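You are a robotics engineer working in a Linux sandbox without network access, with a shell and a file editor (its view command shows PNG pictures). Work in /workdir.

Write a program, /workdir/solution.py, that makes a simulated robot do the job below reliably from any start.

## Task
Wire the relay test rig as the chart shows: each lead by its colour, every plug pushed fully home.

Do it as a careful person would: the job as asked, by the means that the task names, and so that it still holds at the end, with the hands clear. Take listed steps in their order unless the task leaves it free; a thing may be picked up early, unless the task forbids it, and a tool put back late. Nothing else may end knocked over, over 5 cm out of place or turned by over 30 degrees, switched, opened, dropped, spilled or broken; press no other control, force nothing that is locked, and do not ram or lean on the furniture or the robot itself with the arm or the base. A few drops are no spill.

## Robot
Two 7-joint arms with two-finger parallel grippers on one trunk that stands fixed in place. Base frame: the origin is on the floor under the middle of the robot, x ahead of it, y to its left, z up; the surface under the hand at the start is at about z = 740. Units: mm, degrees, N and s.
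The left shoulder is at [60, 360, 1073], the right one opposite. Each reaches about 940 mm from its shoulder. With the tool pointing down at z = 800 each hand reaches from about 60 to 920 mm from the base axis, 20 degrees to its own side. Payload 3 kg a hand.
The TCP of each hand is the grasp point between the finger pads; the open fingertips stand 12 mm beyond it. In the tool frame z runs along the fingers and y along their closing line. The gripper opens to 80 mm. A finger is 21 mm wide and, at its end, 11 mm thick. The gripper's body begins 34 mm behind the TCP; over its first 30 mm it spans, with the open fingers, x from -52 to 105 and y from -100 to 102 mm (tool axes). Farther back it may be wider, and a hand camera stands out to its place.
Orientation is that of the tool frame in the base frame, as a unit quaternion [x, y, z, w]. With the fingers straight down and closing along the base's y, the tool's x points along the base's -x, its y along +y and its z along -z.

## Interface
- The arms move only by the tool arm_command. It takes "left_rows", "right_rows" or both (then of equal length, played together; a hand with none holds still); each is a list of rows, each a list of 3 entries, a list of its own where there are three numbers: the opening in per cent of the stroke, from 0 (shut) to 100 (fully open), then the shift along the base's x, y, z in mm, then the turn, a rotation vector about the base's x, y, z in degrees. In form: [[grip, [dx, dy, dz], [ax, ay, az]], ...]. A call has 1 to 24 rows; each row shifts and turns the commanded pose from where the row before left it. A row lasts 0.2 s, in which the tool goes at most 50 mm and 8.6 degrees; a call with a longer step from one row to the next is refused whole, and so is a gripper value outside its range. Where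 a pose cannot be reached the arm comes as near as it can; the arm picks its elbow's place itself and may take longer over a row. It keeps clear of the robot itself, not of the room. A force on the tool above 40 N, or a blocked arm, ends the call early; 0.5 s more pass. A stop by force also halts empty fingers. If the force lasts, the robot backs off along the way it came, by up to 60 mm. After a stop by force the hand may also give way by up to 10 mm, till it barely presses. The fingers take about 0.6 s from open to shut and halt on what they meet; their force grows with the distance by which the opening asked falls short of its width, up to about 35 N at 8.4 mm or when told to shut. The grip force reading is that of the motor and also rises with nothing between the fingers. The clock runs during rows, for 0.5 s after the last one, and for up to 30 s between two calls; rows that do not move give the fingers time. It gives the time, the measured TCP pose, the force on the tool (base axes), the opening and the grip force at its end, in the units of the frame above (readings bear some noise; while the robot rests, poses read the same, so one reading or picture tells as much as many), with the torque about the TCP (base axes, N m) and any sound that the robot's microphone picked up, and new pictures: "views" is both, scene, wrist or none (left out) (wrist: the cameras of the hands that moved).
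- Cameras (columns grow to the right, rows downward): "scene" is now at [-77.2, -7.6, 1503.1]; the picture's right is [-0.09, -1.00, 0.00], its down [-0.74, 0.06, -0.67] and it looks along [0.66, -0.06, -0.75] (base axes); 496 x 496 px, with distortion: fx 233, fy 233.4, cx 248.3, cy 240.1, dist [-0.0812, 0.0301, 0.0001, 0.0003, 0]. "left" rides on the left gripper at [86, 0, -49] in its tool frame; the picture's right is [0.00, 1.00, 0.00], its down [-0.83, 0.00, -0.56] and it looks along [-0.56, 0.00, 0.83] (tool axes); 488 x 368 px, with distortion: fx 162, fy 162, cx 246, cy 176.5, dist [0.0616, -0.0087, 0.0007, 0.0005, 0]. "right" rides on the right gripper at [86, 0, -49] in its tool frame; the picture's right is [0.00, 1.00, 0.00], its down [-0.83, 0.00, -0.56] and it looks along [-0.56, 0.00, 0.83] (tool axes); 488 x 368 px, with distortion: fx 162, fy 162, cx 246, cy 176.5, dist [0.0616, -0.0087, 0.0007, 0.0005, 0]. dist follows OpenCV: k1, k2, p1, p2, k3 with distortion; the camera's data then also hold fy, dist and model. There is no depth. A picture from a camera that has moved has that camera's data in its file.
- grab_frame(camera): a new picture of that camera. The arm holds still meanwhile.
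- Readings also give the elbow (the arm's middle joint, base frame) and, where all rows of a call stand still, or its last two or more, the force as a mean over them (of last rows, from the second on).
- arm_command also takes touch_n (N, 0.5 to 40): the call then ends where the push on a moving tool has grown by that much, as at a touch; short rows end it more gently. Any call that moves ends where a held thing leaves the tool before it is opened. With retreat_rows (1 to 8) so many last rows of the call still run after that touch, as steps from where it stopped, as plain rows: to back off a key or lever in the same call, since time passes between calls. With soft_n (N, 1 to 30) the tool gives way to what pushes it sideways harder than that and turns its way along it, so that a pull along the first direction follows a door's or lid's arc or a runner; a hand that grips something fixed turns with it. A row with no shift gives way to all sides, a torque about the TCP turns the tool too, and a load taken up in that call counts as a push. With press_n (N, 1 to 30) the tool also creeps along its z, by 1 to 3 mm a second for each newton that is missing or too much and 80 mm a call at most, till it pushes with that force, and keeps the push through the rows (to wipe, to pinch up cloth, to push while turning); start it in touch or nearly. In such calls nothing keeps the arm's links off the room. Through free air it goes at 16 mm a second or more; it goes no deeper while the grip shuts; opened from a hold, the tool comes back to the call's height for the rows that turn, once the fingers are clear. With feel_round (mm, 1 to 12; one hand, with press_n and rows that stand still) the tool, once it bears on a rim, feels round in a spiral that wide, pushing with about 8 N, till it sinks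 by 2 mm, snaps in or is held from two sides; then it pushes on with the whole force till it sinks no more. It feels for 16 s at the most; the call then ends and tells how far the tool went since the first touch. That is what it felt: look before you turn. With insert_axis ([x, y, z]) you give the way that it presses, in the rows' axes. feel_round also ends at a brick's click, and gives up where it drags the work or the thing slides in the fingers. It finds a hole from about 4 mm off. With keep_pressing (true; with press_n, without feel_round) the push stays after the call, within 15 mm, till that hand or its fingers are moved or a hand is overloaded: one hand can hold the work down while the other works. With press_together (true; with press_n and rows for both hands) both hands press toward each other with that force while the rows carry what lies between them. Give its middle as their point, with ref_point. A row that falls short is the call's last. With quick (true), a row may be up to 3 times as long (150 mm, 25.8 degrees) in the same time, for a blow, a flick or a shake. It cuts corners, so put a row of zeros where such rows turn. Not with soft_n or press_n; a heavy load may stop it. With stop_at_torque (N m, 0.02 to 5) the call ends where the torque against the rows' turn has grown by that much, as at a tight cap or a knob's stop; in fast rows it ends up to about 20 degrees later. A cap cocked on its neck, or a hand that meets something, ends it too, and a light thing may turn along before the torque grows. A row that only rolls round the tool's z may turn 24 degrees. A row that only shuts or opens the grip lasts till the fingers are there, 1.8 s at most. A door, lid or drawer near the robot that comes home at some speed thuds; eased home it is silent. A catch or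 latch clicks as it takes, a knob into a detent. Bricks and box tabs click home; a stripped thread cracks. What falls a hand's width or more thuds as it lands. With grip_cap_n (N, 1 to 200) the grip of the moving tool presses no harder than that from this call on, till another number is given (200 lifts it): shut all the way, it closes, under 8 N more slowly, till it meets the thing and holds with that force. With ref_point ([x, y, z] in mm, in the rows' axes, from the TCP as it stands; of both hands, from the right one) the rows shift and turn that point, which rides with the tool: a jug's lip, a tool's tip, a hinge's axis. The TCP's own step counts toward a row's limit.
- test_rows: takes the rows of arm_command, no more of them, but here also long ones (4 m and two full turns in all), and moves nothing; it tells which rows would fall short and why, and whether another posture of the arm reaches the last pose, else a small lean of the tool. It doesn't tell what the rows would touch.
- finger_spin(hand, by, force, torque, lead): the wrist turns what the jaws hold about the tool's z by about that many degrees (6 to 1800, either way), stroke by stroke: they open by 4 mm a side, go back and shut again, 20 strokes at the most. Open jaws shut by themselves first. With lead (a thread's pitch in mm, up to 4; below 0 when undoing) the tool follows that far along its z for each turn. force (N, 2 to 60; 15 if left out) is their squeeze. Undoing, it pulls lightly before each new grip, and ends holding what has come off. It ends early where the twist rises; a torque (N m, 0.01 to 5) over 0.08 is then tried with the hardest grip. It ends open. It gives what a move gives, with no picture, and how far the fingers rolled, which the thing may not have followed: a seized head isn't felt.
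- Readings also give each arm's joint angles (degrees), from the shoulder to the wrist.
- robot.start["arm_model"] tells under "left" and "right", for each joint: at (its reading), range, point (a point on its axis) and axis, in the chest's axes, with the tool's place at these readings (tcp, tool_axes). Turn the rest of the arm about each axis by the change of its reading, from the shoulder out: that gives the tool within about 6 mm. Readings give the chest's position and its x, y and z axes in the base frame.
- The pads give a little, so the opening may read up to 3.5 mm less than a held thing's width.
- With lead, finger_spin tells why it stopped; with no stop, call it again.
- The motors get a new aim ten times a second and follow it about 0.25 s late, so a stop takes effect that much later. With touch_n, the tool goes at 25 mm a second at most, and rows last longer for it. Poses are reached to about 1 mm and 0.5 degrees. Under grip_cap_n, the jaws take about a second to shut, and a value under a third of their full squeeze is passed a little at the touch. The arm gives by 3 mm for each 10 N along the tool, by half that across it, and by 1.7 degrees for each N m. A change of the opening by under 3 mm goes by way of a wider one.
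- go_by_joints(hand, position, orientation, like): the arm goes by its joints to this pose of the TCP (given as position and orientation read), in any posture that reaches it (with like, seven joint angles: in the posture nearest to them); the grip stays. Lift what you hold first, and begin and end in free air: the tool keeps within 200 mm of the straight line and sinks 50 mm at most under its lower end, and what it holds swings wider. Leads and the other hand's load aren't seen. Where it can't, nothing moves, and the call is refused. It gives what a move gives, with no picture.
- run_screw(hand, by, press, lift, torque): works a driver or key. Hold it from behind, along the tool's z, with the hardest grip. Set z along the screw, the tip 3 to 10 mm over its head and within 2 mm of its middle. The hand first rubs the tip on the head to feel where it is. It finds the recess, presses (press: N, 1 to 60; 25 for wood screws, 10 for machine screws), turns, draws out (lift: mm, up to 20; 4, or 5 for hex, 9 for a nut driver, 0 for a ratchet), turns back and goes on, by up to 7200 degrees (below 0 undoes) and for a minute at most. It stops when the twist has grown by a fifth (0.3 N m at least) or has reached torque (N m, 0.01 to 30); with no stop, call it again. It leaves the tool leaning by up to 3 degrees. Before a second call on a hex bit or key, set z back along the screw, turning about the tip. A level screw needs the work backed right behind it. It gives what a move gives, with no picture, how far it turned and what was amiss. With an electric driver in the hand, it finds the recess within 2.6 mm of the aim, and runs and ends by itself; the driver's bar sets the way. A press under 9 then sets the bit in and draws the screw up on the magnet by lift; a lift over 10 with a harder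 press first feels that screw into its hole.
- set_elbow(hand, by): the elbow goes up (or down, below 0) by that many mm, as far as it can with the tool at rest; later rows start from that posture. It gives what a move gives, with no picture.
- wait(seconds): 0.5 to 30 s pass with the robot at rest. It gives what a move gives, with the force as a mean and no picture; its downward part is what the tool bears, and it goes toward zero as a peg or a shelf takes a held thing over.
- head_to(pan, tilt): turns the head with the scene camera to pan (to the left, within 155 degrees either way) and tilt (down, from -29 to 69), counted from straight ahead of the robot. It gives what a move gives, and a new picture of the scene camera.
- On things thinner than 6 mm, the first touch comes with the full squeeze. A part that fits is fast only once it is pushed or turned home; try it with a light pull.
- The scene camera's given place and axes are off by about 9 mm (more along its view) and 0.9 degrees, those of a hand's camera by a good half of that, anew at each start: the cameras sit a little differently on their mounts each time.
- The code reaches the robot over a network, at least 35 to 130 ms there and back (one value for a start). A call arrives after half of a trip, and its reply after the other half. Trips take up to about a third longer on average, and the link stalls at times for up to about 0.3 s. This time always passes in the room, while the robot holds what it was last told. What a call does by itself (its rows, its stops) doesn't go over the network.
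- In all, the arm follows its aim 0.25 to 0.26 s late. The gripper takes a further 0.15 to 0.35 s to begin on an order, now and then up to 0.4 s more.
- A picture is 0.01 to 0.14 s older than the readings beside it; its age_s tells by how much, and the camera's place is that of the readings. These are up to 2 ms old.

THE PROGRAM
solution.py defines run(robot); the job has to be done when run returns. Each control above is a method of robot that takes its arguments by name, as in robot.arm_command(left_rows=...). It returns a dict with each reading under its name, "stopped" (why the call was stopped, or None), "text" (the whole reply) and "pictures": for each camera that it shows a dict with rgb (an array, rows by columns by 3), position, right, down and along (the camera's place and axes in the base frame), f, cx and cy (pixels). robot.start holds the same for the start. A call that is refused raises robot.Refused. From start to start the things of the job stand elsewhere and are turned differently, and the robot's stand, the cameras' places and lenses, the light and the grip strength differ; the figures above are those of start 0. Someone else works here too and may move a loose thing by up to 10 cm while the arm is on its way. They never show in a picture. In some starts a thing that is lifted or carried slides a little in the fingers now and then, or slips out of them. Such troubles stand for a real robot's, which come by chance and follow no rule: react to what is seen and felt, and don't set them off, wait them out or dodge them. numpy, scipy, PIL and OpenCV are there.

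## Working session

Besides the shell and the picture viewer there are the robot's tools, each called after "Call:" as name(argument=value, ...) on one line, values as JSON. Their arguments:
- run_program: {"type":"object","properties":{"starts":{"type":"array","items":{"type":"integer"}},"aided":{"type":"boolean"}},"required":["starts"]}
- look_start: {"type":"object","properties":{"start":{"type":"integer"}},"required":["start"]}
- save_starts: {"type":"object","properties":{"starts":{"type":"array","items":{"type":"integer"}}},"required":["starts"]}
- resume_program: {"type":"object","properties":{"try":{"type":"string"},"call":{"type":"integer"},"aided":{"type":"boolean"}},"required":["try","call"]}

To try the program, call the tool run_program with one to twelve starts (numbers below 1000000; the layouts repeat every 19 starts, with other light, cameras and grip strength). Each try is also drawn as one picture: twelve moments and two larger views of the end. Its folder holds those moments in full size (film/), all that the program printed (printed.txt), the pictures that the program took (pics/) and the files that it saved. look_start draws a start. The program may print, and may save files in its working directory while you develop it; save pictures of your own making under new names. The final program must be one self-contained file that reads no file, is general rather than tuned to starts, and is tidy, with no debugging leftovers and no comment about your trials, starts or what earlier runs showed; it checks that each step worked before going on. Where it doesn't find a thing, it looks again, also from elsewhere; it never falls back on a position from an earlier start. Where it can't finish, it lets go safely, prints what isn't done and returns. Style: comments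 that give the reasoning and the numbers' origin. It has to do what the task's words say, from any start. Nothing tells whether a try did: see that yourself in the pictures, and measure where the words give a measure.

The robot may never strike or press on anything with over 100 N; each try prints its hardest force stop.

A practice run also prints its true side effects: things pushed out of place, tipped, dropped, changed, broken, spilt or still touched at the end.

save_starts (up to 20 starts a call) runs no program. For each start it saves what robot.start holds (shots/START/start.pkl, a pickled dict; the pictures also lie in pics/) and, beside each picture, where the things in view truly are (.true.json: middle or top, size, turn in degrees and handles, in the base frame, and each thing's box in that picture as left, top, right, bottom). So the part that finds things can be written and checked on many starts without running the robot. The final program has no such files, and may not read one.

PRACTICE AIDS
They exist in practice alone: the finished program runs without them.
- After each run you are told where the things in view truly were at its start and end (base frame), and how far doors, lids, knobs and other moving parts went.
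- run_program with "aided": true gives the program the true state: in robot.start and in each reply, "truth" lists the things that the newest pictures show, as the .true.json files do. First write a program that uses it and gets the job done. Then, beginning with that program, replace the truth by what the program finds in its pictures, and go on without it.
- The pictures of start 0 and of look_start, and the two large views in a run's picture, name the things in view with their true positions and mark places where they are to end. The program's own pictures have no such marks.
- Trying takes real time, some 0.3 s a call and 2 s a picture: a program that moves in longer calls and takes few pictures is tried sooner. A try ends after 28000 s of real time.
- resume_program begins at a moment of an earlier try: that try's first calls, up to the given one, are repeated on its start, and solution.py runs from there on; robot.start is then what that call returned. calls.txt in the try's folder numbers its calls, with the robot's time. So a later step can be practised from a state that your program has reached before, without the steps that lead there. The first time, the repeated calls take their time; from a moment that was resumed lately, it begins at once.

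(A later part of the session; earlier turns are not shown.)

View /workdir/tmp/m0.png

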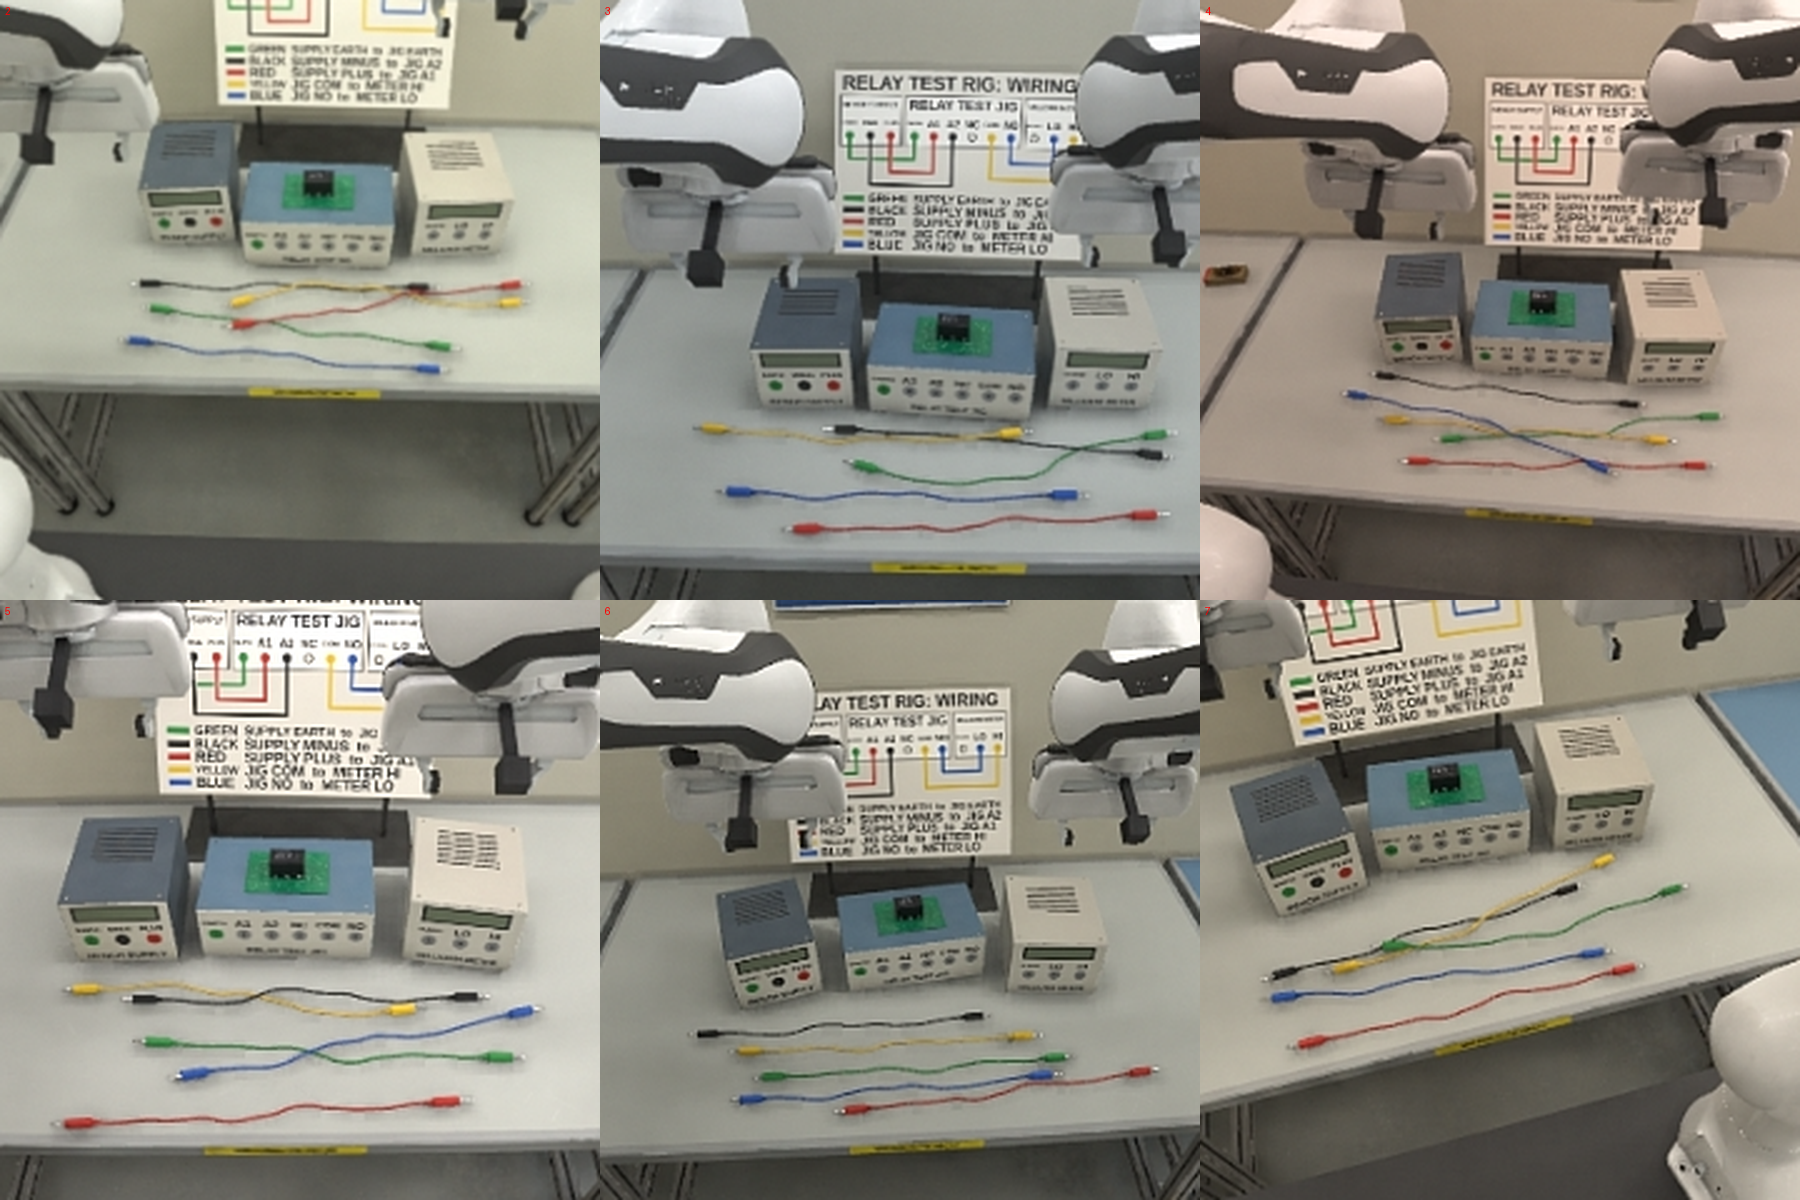

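View /workdir/tmp/m1.png

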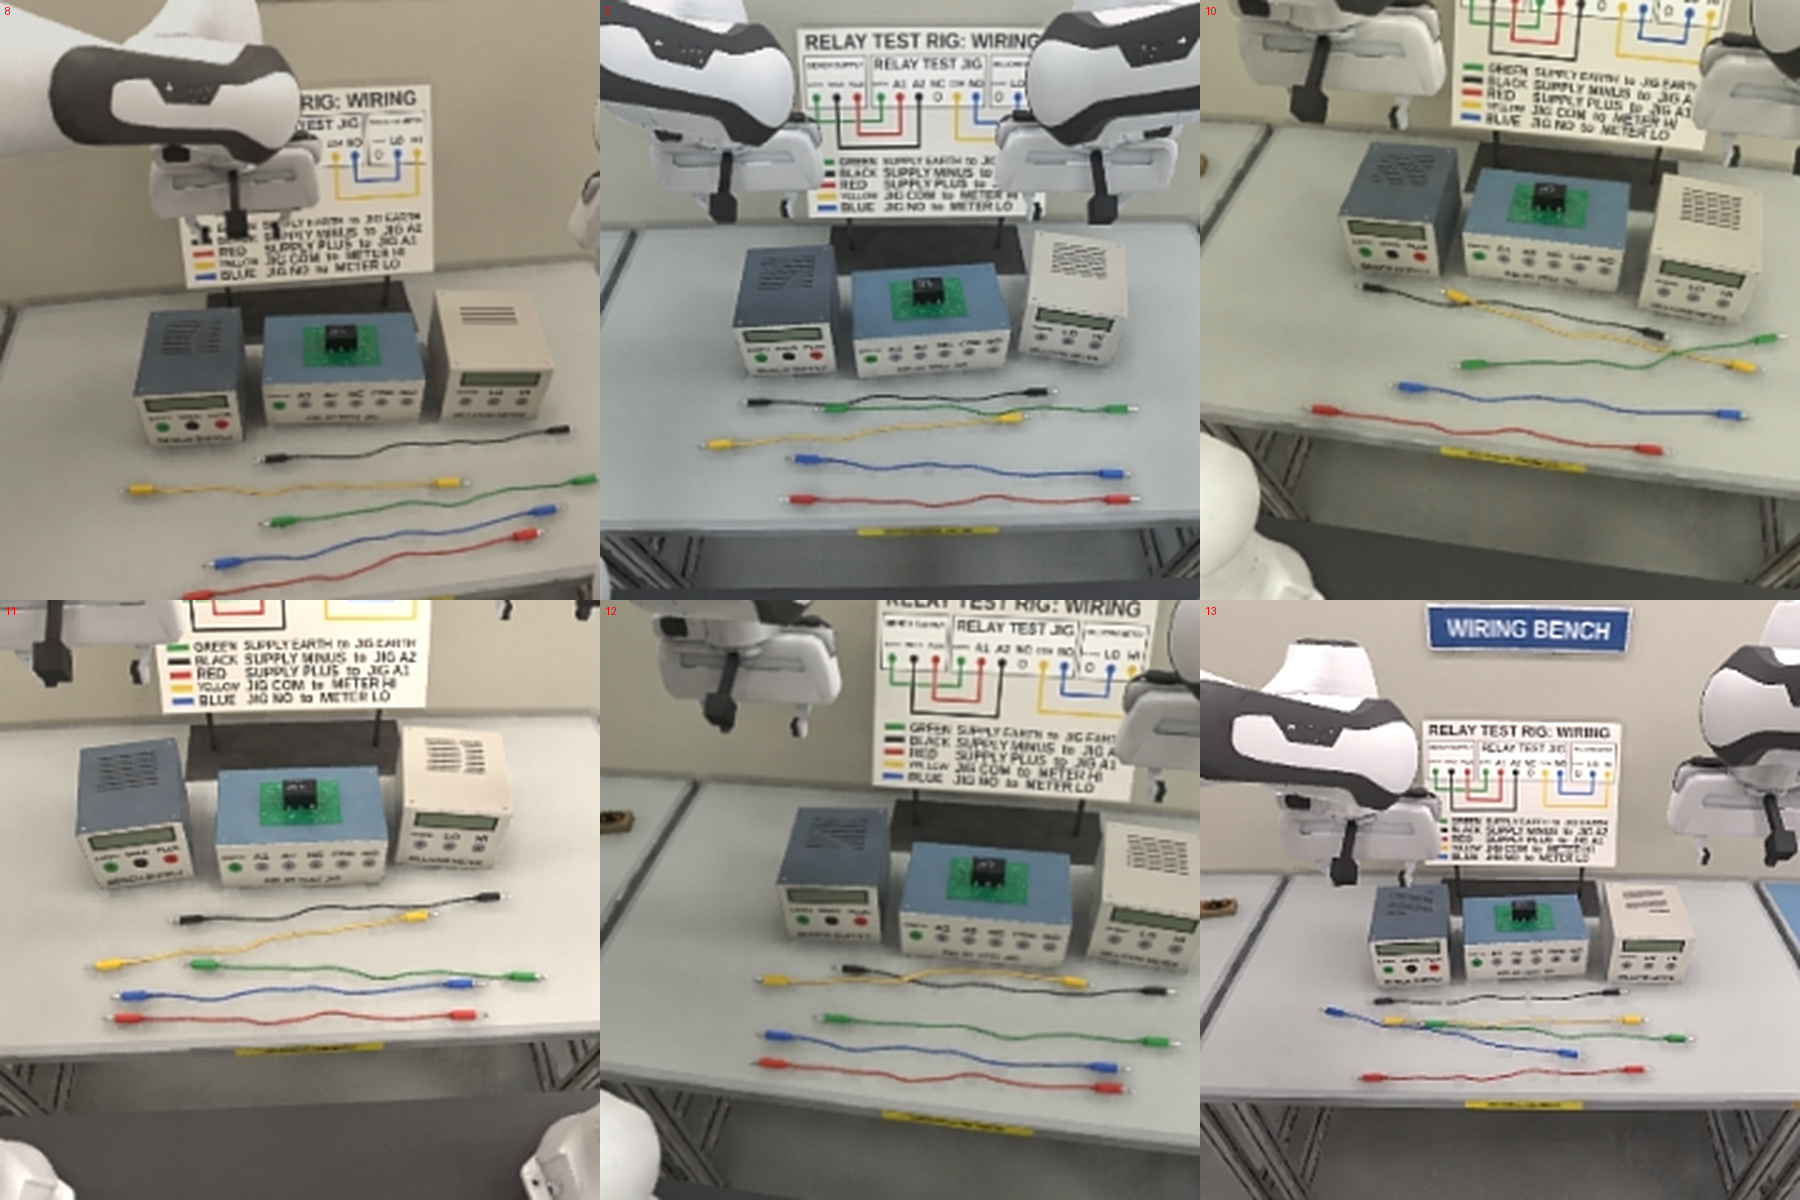

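View /workdir/tmp/m2.png

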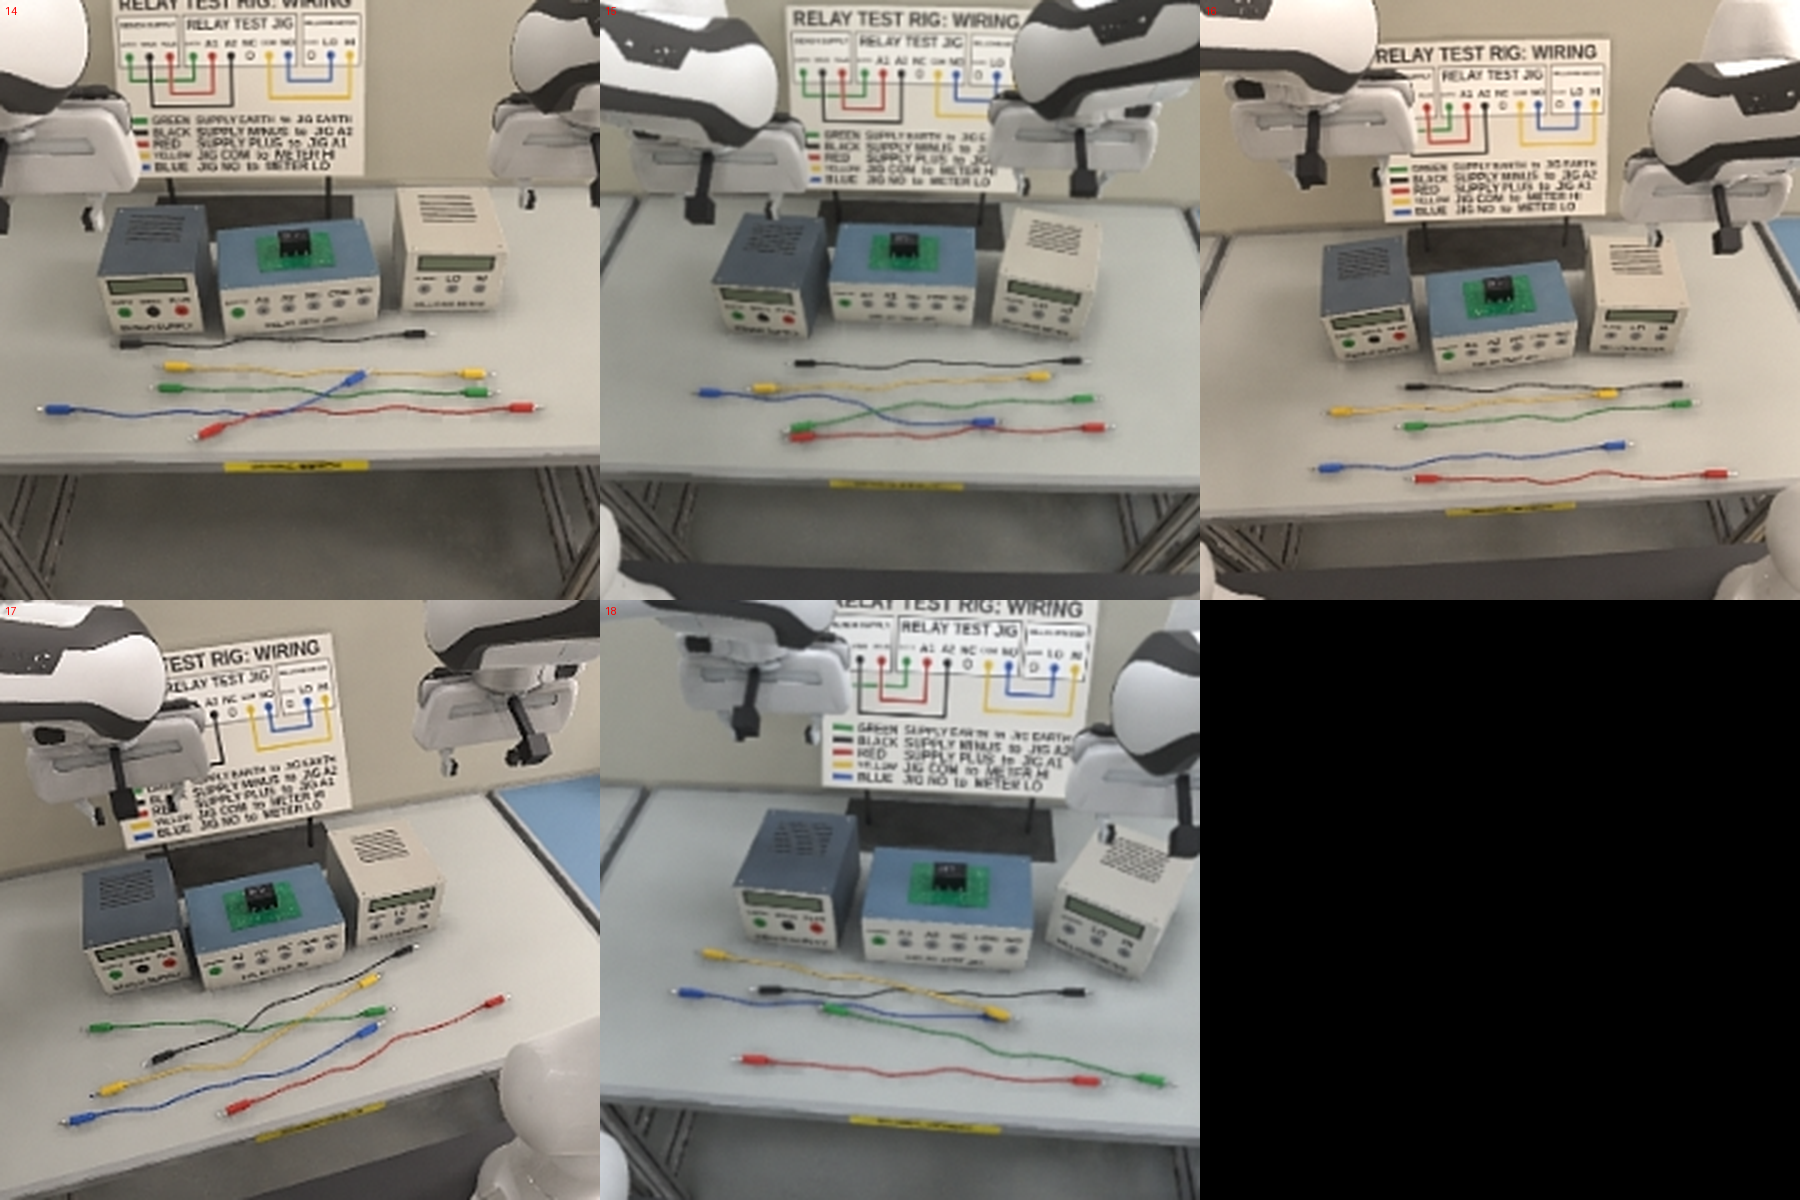

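```bash
mkdir -p /workdir/dev && cd /workdir/dev && cat > explib.py <<'E'
import numpy as np, time, pickle, json
from scipy.spatial.transform import Rotation as Rot

def tool_R(heading, lean):
    """heading: direction (deg) the camera looks along on the table; lean: fingers tipped that way from straight down"""
    R0 = np.diag([-1., 1., -1.])
    return (Rot.from_euler('z', heading, degrees=True) * Rot.from_euler('y', -lean, degrees=True)).as_matrix() @ R0

class X:
    def __init__(s, robot):
        s.r = robot; s.last = robot.start; s.grip = {'left': 100, 'right': 100}; s.log=[]
    def pose(s, h):
        return np.array(s.last[h + '_position'], float), Rot.from_quat(s.last[h + '_orientation']).as_matrix()
    def take(s, rep):
        if 'left_position' in rep: s.last = rep
        s.log.append(rep)
        return rep
    def steps(s, h, p, R, mm=45, deg=8):
        p0, R0 = s.pose(h)
        d = np.array(p, float) - p0 if p is not None else np.zeros(3)
        w = Rot.from_matrix(R @ R0.T).as_rotvec(degrees=True) if R is not None else np.zeros(3)
        n = int(max(1, np.ceil(np.linalg.norm(d) / mm), np.ceil(np.linalg.norm(w) / deg)))
        return d, w, n
    def move(s, h, p=None, R=None, grip=None, mm=45, deg=8, still=0, **kw):
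        if grip is not None: s.grip[h] = grip
        d, w, n = s.steps(h, p, R, mm, deg)
        rows = [[s.grip[h], (d / n).tolist(), (w / n).tolist()]] * n + [[s.grip[h], [0,0,0],[0,0,0]]]*still
        while rows:
            k = dict(kw)
            if len(rows) > 24: k.pop('views', None)
            rep = s.take(s.r.arm_command(**{h + '_rows': rows[:24]}, **k)); rows = rows[24:]
            if rep['stopped']: print('STOPPED', rep['stopped']); break
        return rep
    def save(s, name='log.pkl'):
        pickle.dump(s.log, open(name, 'wb'))
E
cat > e1.py <<'E'
def run(robot):
    x = X(robot); t0=time.time()
    print(json.dumps(robot.start.get('truth'))[:3000])
    r = x.move('right', [450,-450,1100], tool_R(0,0)); print(r['text'], time.time()-t0)
    r = x.move('left', [450,450,1100], tool_R(0,0), views='scene'); print(r['text'], time.time()-t0)
    r = x.move('left', [700,80,1030], tool_R(0,40), views='wrist'); print(r['text'], time.time()-t0)
    r = x.move('left', [500,270,900], tool_R(0,20), views='wrist'); print(r['text'], time.time()-t0)
    r = x.move('left', [520,270,820], tool_R(0,20), views='wrist'); print(r['text'], time.time()-t0)
    print(json.dumps(r.get('truth')))
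    r = x.move('left', [520,40,820], tool_R(0,20), views='wrist'); print(r['text'], time.time()-t0)
    print(json.dumps(r.get('truth')))
    r = x.move('left', [440,355,800], tool_R(0,0), views='wrist'); print(r['text'], time.time()-t0)
    r = x.move('left', [480,355,790], tool_R(0,-20), views='wrist'); print(r['text'], time.time()-t0)
    r = x.move('left', [450,150,950], tool_R(0,0)); print(r['text'], time.time()-t0)
    r = x.move('right', [420,-100,950], tool_R(90,40), views='both'); print(r['text'], time.time()-t0)
    r = x.move('right', [420,-50,950], tool_R(90,60), views='both'); print(r['text'], time.time()-t0)
    x.save()
E
cat explib.py e1.py > ../solution.py
```

```text
(no output)
```

Call:
run_program(starts=[0], aided=true)

```text
start 0: the program ran to its end; ended at 21 s after 11 calls; force stops 0; side effects: none; picture: runs/003_start0/film.png
truly, at the start (base frame, mm): red test lead middle [428.0, 120.0, 744.0]; red banana plug middle [442.0, 355.0, 746.0], turned -1.0 degrees; red banana plug middle [369.0, -106.0, 746.0], turned -29.0 degrees; blue test lead middle [420.0, 104.0, 743.0]; blue banana plug middle [389.0, 334.0, 746.0], turned 8.0 degrees; blue banana plug middle [411.0, -130.0, 746.0], turned 175.0 degrees; green test lead middle [440.0, -40.0, 742.0]; green banana plug middle [456.0, 196.0, 746.0], turned -159.0 degrees; green banana plug middle [423.0, -277.0, 746.0], turned 144.0 degrees; yellow test lead middle [490.0, 22.0, 742.0]; yellow banana plug middle [490.0, 259.0, 746.0], turned -153.0 degrees; yellow banana plug middle [489.0, -215.0, 746.0], turned 130.0 degrees; black test lead middle [522.0, 90.0, 742.0]; black banana plug middle [521.0, 327.0, 746.0], turned -20.0 degrees; black banana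 plug middle [524.0, -147.0, 746.0], turned 13.0 degrees; bench supply middle [673.0, 270.0, 802.0], turned -92.0 degrees
truly, at the end (base frame, mm): red test lead middle [428.0, 120.0, 744.0]; red banana plug middle [442.0, 355.0, 746.0], turned -1.0 degrees; red banana plug middle [369.0, -106.0, 746.0], turned -29.0 degrees; blue test lead middle [420.0, 104.0, 743.0]; blue banana plug middle [389.0, 334.0, 746.0], turned 8.0 degrees; blue banana plug middle [411.0, -130.0, 746.0], turned 175.0 degrees; green test lead middle [440.0, -40.0, 742.0]; green banana plug middle [456.0, 196.0, 746.0], turned -159.0 degrees; green banana plug middle [423.0, -277.0, 746.0], turned 144.0 degrees; yellow test lead middle [490.0, 22.0, 742.0]; yellow banana plug middle [490.0, 259.0, 746.0], turned -153.0 degrees; yellow banana plug middle [489.0, -215.0, 746.0], turned 130.0 degrees; black test lead middle [522.0, 90.0, 742.0]; black banana plug middle [521.0, 327.0, 746.0], turned -20.0 degrees; bench supply middle [673.0, 270.0, 802.0], turned -92.0 degrees; relay test jig middle [681.0, 32.0, 806.0], turned -94.0 degrees
14.357378005981445
time: 16.6
left_position: [448.7, 153.2, 948.0]
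left_orientation: [-0.005, 1.0, 0.004, 0.002]
left_force: [0.5, 0.9, 0.0]
left_torque: [-0.01, -0.02, -0.05]
left_grip_width: 79.9
left_finger_force: 0.0
left_joint angles: [-19.9, -10.6, 48.9, 147.0, 11.5, 40.7, 20.3]
left_elbow: [78.3, 299.7, 1394.1]
right_position: [448.6, -447.6, 1101.2]
right_orientation: [-0.001, 1.0, 0.0, 0.0]
right_force: [-0.4, 0.1, 0.2]
right_torque: [-0.03, 0.03, 0.0]
right_grip_width: 80.0
right_finger_force: 0.1
right_joint angles: [-1.3, -28.2, -10.2, 141.9, -5.2, 66.0, -8.3]
right_elbow: [-18.5, -370.4, 1389.8]
left joints allow a turn about the tool's z of: [230.0, -130.0]
chest position: [0.4, 0.3, 1073.0]
chest axes: [[1.0, 0.0001, -0.0004], [-0.0001, 1.0, -0.0002], [0.0004, 0.0002, 1.0]]
head pan, tilt: [-5.0, 48.2] 15.345804452896118
time: 19.7
left_position: [449.4, 153.2, 949.1]
left_orientation: [-0.004, 1.0, 0.004, 0.002]
left_force: [0.0, -0.4, 0.0]
left_torque: [0.03, -0.01, -0.02]
left_grip_width: 79.9
left_finger_force: 0.0
left_joint angles: [-19.8, -10.6, 48.7, 146.8, 11.5, 40.8, 20.1]
left_elbow: [75.0, 302.6, 1393.7]
right_position: [424.0, -102.8, 947.4]
right_orientation: [-0.664, 0.666, 0.242, 0.24]
right_force: [0.3, -0.7, 0.3]
right_torque: [0.0, 0.01, -0.01]
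right_grip_width: 80.0
right_finger_force: 0.0
right_joint angles: [76.7, -12.4, -47.4, 153.3, 61.9, 29.0, -115.3]
right_elbow: [116.1, -385.6, 1394.3]
right joints allow a turn about the tool's z of: [230.0, -180.0]
chest position: [-0.1, -0.1, 1073.0]
chest axes: [[1.0, 0.0, 0.0002], [0.0, 1.0, 0.0002], [-0.0002, -0.0002, 1.0]]
head pan, tilt: [-5.0, 48.2] 18.558396577835083
time: 20.9
left_position: [449.7, 153.1, 948.8]
left_orientation: [-0.004, 1.0, 0.004, 0.001]
left_force: [0.7, -0.9, -0.3]
left_torque: [0.0, 0.03, 0.03]
left_grip_width: 79.9
left_finger_force: 0.0
left_joint angles: [-19.8, -10.5, 48.7, 146.8, 11.5, 40.8, 20.1]
left_elbow: [75.0, 302.6, 1393.7]
right_position: [420.2, -51.3, 950.5]
right_orientation: [-0.611, 0.613, 0.353, 0.354]
right_force: [-0.1, 0.6, -0.1]
right_torque: [-0.02, -0.02, 0.03]
right_grip_width: 80.0
right_finger_force: 0.0
right_joint angles: [83.1, -4.0, -54.5, 149.6, 94.6, 47.0, -141.9]
right_elbow: [131.1, -344.0, 1393.0]
right joints allow a turn about the tool's z of: [260.0, -60.0]
chest position: [0.2, 0.1, 1073.0]
chest axes: [[1.0, 0.0, -0.0001], [0.0, 1.0, 0.0], [0.0001, 0.0, 1.0]]
head pan, tilt: [-5.0, 48.2] 20.645138263702393
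```

```bash
cd /workdir/runs/003_start0; ls -R . | head -80; cat calls.txt; head -c 7000 printed.txt | tail -c 4000; grep -n "things\|name" printed.txt | cut -c1-100
```

```text
.:
calls.txt
film
film.png
log.pkl
pics
printed.txt
solution.py

./film:
00_0s.png
01_3s.png
02_3s.png
03_9s.png
04_9s.png
05_15s.png
06_15s.png
07_20s.png
08_20s.png
09_21s.png
10_21s.png
11_21s.png

./pics:
000_left.json
000_left.png
000_right.json
000_right.png
000_scene.json
000_scene.png
002_scene.json
002_scene.png
003_left.json
003_left.png
004_left.json
004_left.png
005_left.json
005_left.png
007_left.json
007_left.png
008_left.json
008_left.png
009_left.json
009_left.png
012_right.json
012_right.png
012_scene.json
012_scene.png
013_right.json
013_right.png
013_scene.json
013_scene.png
1 1.8 s arm_command
2 3.4 s arm_command
3 6.2 s arm_command
4 8.2 s arm_command
5 9.5 s arm_command
6 11.2 s arm_command
7 13.6 s arm_command
8 14.8 s arm_command
9 16.6 s arm_command
10 19.7 s arm_command
11 20.9 s arm_command
0.0
right_finger_force: 0.1
right_joint angles: [-1.3, -28.2, -10.4, 142.0, -5.1, 65.8, -8.5]
right_elbow: [-18.5, -370.4, 1389.8]
right joints allow a turn about the tool's z of: [190.0, -250.0]
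chest position: [0.2, 0.3, 1073.0]
chest axes: [[1.0, -0.0001, -0.0001], [0.0001, 1.0, -0.0002], [0.0001, 0.0002, 1.0]]
head pan, tilt: [-5.0, 48.2] 1.0743050575256348
time: 3.4
left_position: [447.2, 451.0, 1102.2]
left_orientation: [0.0, 1.0, -0.001, 0.001]
left_force: [-0.1, -0.3, 0.6]
left_torque: [0.05, 0.01, 0.0]
left_grip_width: 79.9
left_finger_force: 0.0
left_joint angles: [-5.1, -28.2, -7.4, 142.1, -3.6, 65.9, -10.1]
left_elbow: [-17.4, 362.9, 1390.7]
right_position: [448.5, -448.0, 1100.9]
right_orientation: [0.0, 1.0, 0.0, 0.0]
right_force: [0.5, -1.6, -1.4]
right_torque: [0.0, 0.0, 0.0]
right_grip_width: 80.0
right_finger_force: 0.0
right_joint angles: [-1.3, -28.2, -10.2, 142.0, -5.2, 65.9, -8.3]
right_elbow: [-18.5, -370.4, 1389.8]
left joints allow a turn about the tool's z of: [250.0, -190.0]
chest position: [0.4, -0.0, 1073.0]
chest axes: [[1.0, 0.0001, -0.0003], [-0.0001, 1.0, 0.0001], [0.0003, -0.0001, 1.0]]
head pan, tilt: [-5.0, 48.2] 2.9022040367126465
time: 6.2
left_position: [702.6, 80.2, 1026.6]
left_orientation: [-0.001, 0.941, 0.003, 0.34]
left_force: [-1.4, 0.0, 0.2]
left_torque: [-0.01, 0.0, -0.01]
left_grip_width: 79.9
left_finger_force: 0.0
left_joint angles: [12.4, 18.5, 11.1, 111.4, -55.6, 21.4, 69.4]
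left_elbow: [228.0, 305.4, 1347.5]
right_position: [448.1, -447.6, 1101.4]
right_orientation: [-0.001, 1.0, 0.0, 0.0]
right_force: [-0.5, 0.3, 0.8]
right_torque: [-0.01, -0.02, 0.02]
right_grip_width: 80.0
right_finger_force: 0.0
right_joint angles: [-1.3, -28.2, -10.2, 142.0, -5.3, 65.9, -8.3]
right_elbow: [-18.5, -370.4, 1389.8]
left joints allow a turn about the tool's z of: [280.0, -50.0]
chest position: [-0.1, 0.3, 1073.0]
chest axes: [[1.0, 0.0, 0.0001], [0.0, 1.0, -0.0002], [-0.0001, 0.0002, 1.0]]
head pan, tilt: [-5.0, 48.2] 5.434632778167725
time: 8.2
left_position: [502.5, 268.8, 900.7]
left_orientation: [0.001, 0.984, -0.004, 0.176]
left_force: [-0.5, -0.1, 0.4]
left_torque: [0.04, -0.03, 0.02]
left_grip_width: 79.9
left_finger_force: 0.1
left_joint angles: [-2.0, -0.6, 8.8, 157.3, -30.5, 3.6, 36.9]
left_elbow: [139.9, 348.8, 1389.5]
right_position: [448.3, -447.7, 1101.2]
right_orientation: [-0.001, 1.0, 0.0, 0.0]
right_force: [-0.2, -1.2, -0.9]
right_torque: [0.04, -0.02, 0.04]
right_grip_width: 80.0
right_finger_force: 0.1
right_joint angles: [-1.3, -28.2, -10.2, 141.9, -5.2, 65.9, -8.3]
right_elbow: [-18.5, -370.4, 1389.8]
left joints allow a turn about the tool's z of: [240.0, -80.0]
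chest position: [0.1, -0.0, 1073.0]
chest axes: [[1.0, 0.0001, 0.0], [-0.0001, 1.0, 0.0001], [0.0, -0.0001, 1.0]]
head pan, tilt: [-5.0, 48.2] 7.360254287719727
time: 9.5
left_position: [519.0, 267.4, 816.3]
left_orientation: [-0.002, 0.985, 0.001, 0.173]
left_force: [0.4, 0.7, 0.0]
left_torque: [-0.02, -0.01, -0.04]
left_grip_width: 79.9
left_finger_force: 0.0
left_joint angles: [11.2, 19.4, -10.5, 141.1, -87.8, -2.6, 90.4]
left_elbow: [240.5, 337.3, 1343.6]
right_position: [448.2, -447.9, 1101.2]
right_orientation: [0.0, 1.0, 0.0, 0.0]
right_force: [-0.2, 0.2, 0.4]
right_torque: [-0.01, 0.01, -0.06]
right_grip_width: 80.0
right_finger_force: 0.1
right_joint angles: [-1.4, -28.2, -10.2, 142.0, -5.3, 65.9, -8.3]
right_elbow: [-18.5, -370.4, 1389.8]
left joints allow a turn about the tool's z of: [300.0, -180.0]
chest position: [0.1, 0.2, 1073.0]
chest axes: [[1.0, -0.0001, 0.0], [0.0001, 1.0, -0.0001], [0.0, 0.0001, 1.0]]
head pan, tilt: [-5.0, 48.2] 9.091588735580444
[{"name": "red test lead", "centre": [428.0, 120.0, 744.0], "corners": [[380.0, -76.0, 746.0], [380.0, -76.0, 746.0], [443.0, 323.0, 746.0], [443.0, 323.0, 746.0]], "top_z": 747.0}, {"name": "red banana plug", "centre": [442.0, 355.0, 746.0], "size": [12.0, 14.0, 52.0], "yaw": -1.0, "tilt": 90, "foot_top_z": [740.0, 752.0]}, {"name": "red banana1:[{"name": "red test lead", "centre": [428.0, 120.0, 744.0], "corners": [[380.0, -76.0, 746.0], [38
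107:[{"name": "red test lead", "centre": [428.0, 120.0, 744.0], "corners": [[380.0, -76.0, 746.0], [
129:[{"name": "red test lead", "centre": [428.0, 120.0, 744.0], "corners": [[380.0, -76.0, 746.0], [
```

View /workdir/runs/003_start0/film.png

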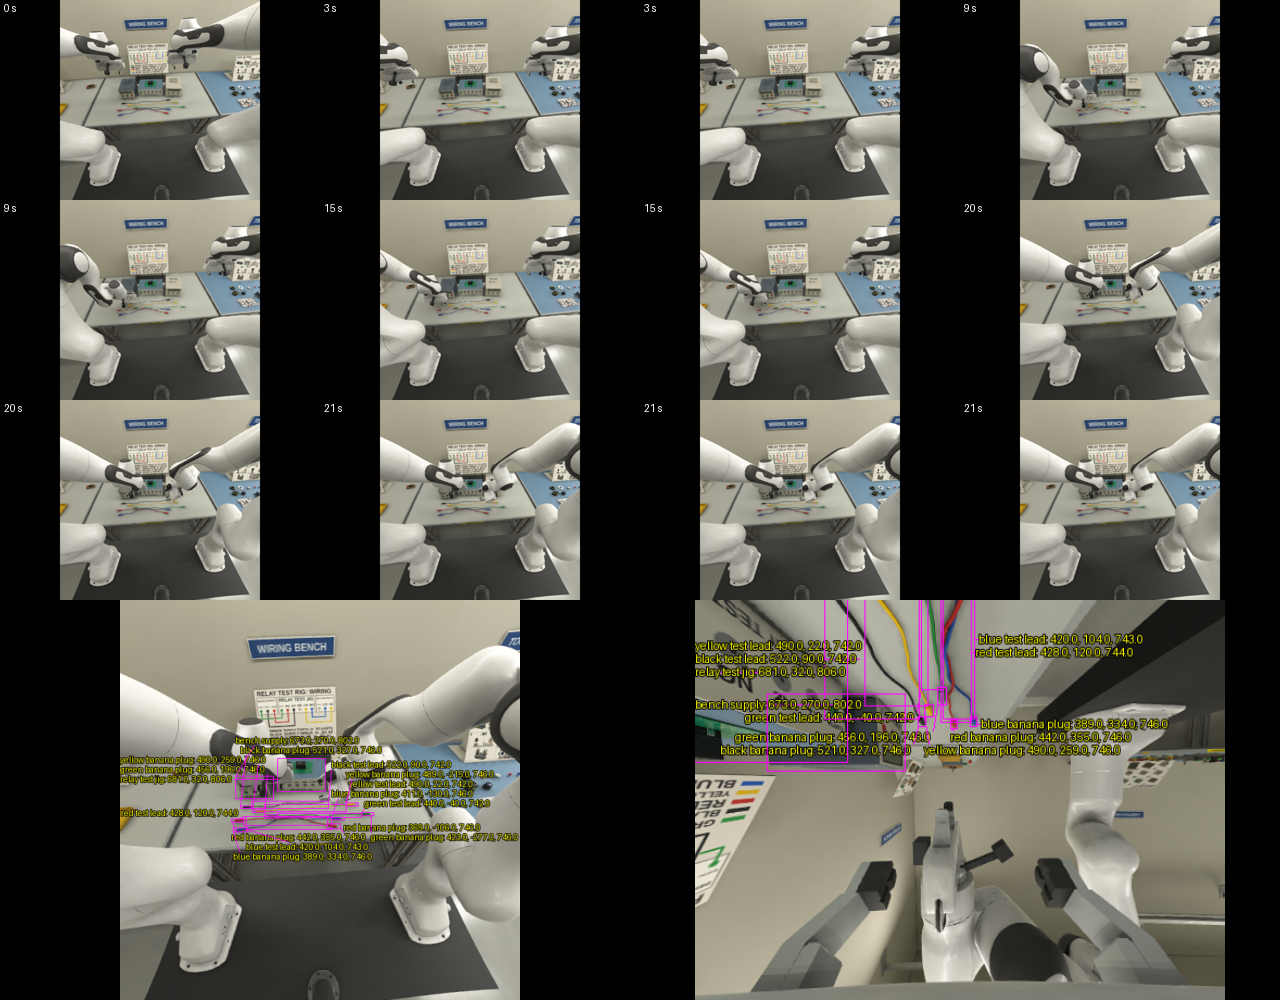

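```bash
cd /workdir; cat > dev/mont.py <<'E'
import sys
from PIL import Image, ImageDraw
# usage: mont.py out scale cols files...
out,scale,cols=sys.argv[1],float(sys.argv[2]),int(sys.argv[3]); fs=sys.argv[4:]
ims=[]
for f in fs:
    a=Image.open(f).convert('RGB')
    if a.size==(488,368): a=a.rotate(180)
    a=a.resize((int(a.width*scale),int(a.height*scale)),Image.LANCZOS)
    ImageDraw.Draw(a).text((3,3),f.split('/')[-1],fill='red'); ims.append(a)
w=max(a.width for a in ims); h=max(a.height for a in ims)
M=Image.new('RGB',(w*cols,h*((len(ims)+cols-1)//cols)))
for i,a in enumerate(ims): M.paste(a,((i%cols)*w,(i//cols)*h))
M.save(out)
E
P=runs/003_start0/pics; python3 dev/mont.py tmp/a.png 2 2 $P/003_left.png $P/004_left.png $P/005_left.png $P/007_left.png;  python3 dev/mont.py tmp/b.png 2 2 $P/008_left.png $P/009_left.png $P/012_right.png $P/013_right.png; sed -n 129p runs/003_start0/printed.txt | python3 -c "
import json,sys
for t in json.load(sys.stdin): 
    if 'plug' not in t['name'] and 'lead' not in t['name']: print(t)"
```

```text
{'name': 'relay test jig', 'centre': [681.0, 32.0, 806.0], 'size': [250.0, 160.0, 132.0], 'yaw': -94.0, 'tilt': 0, 'foot_top_z': [740.0, 872.0]}
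```

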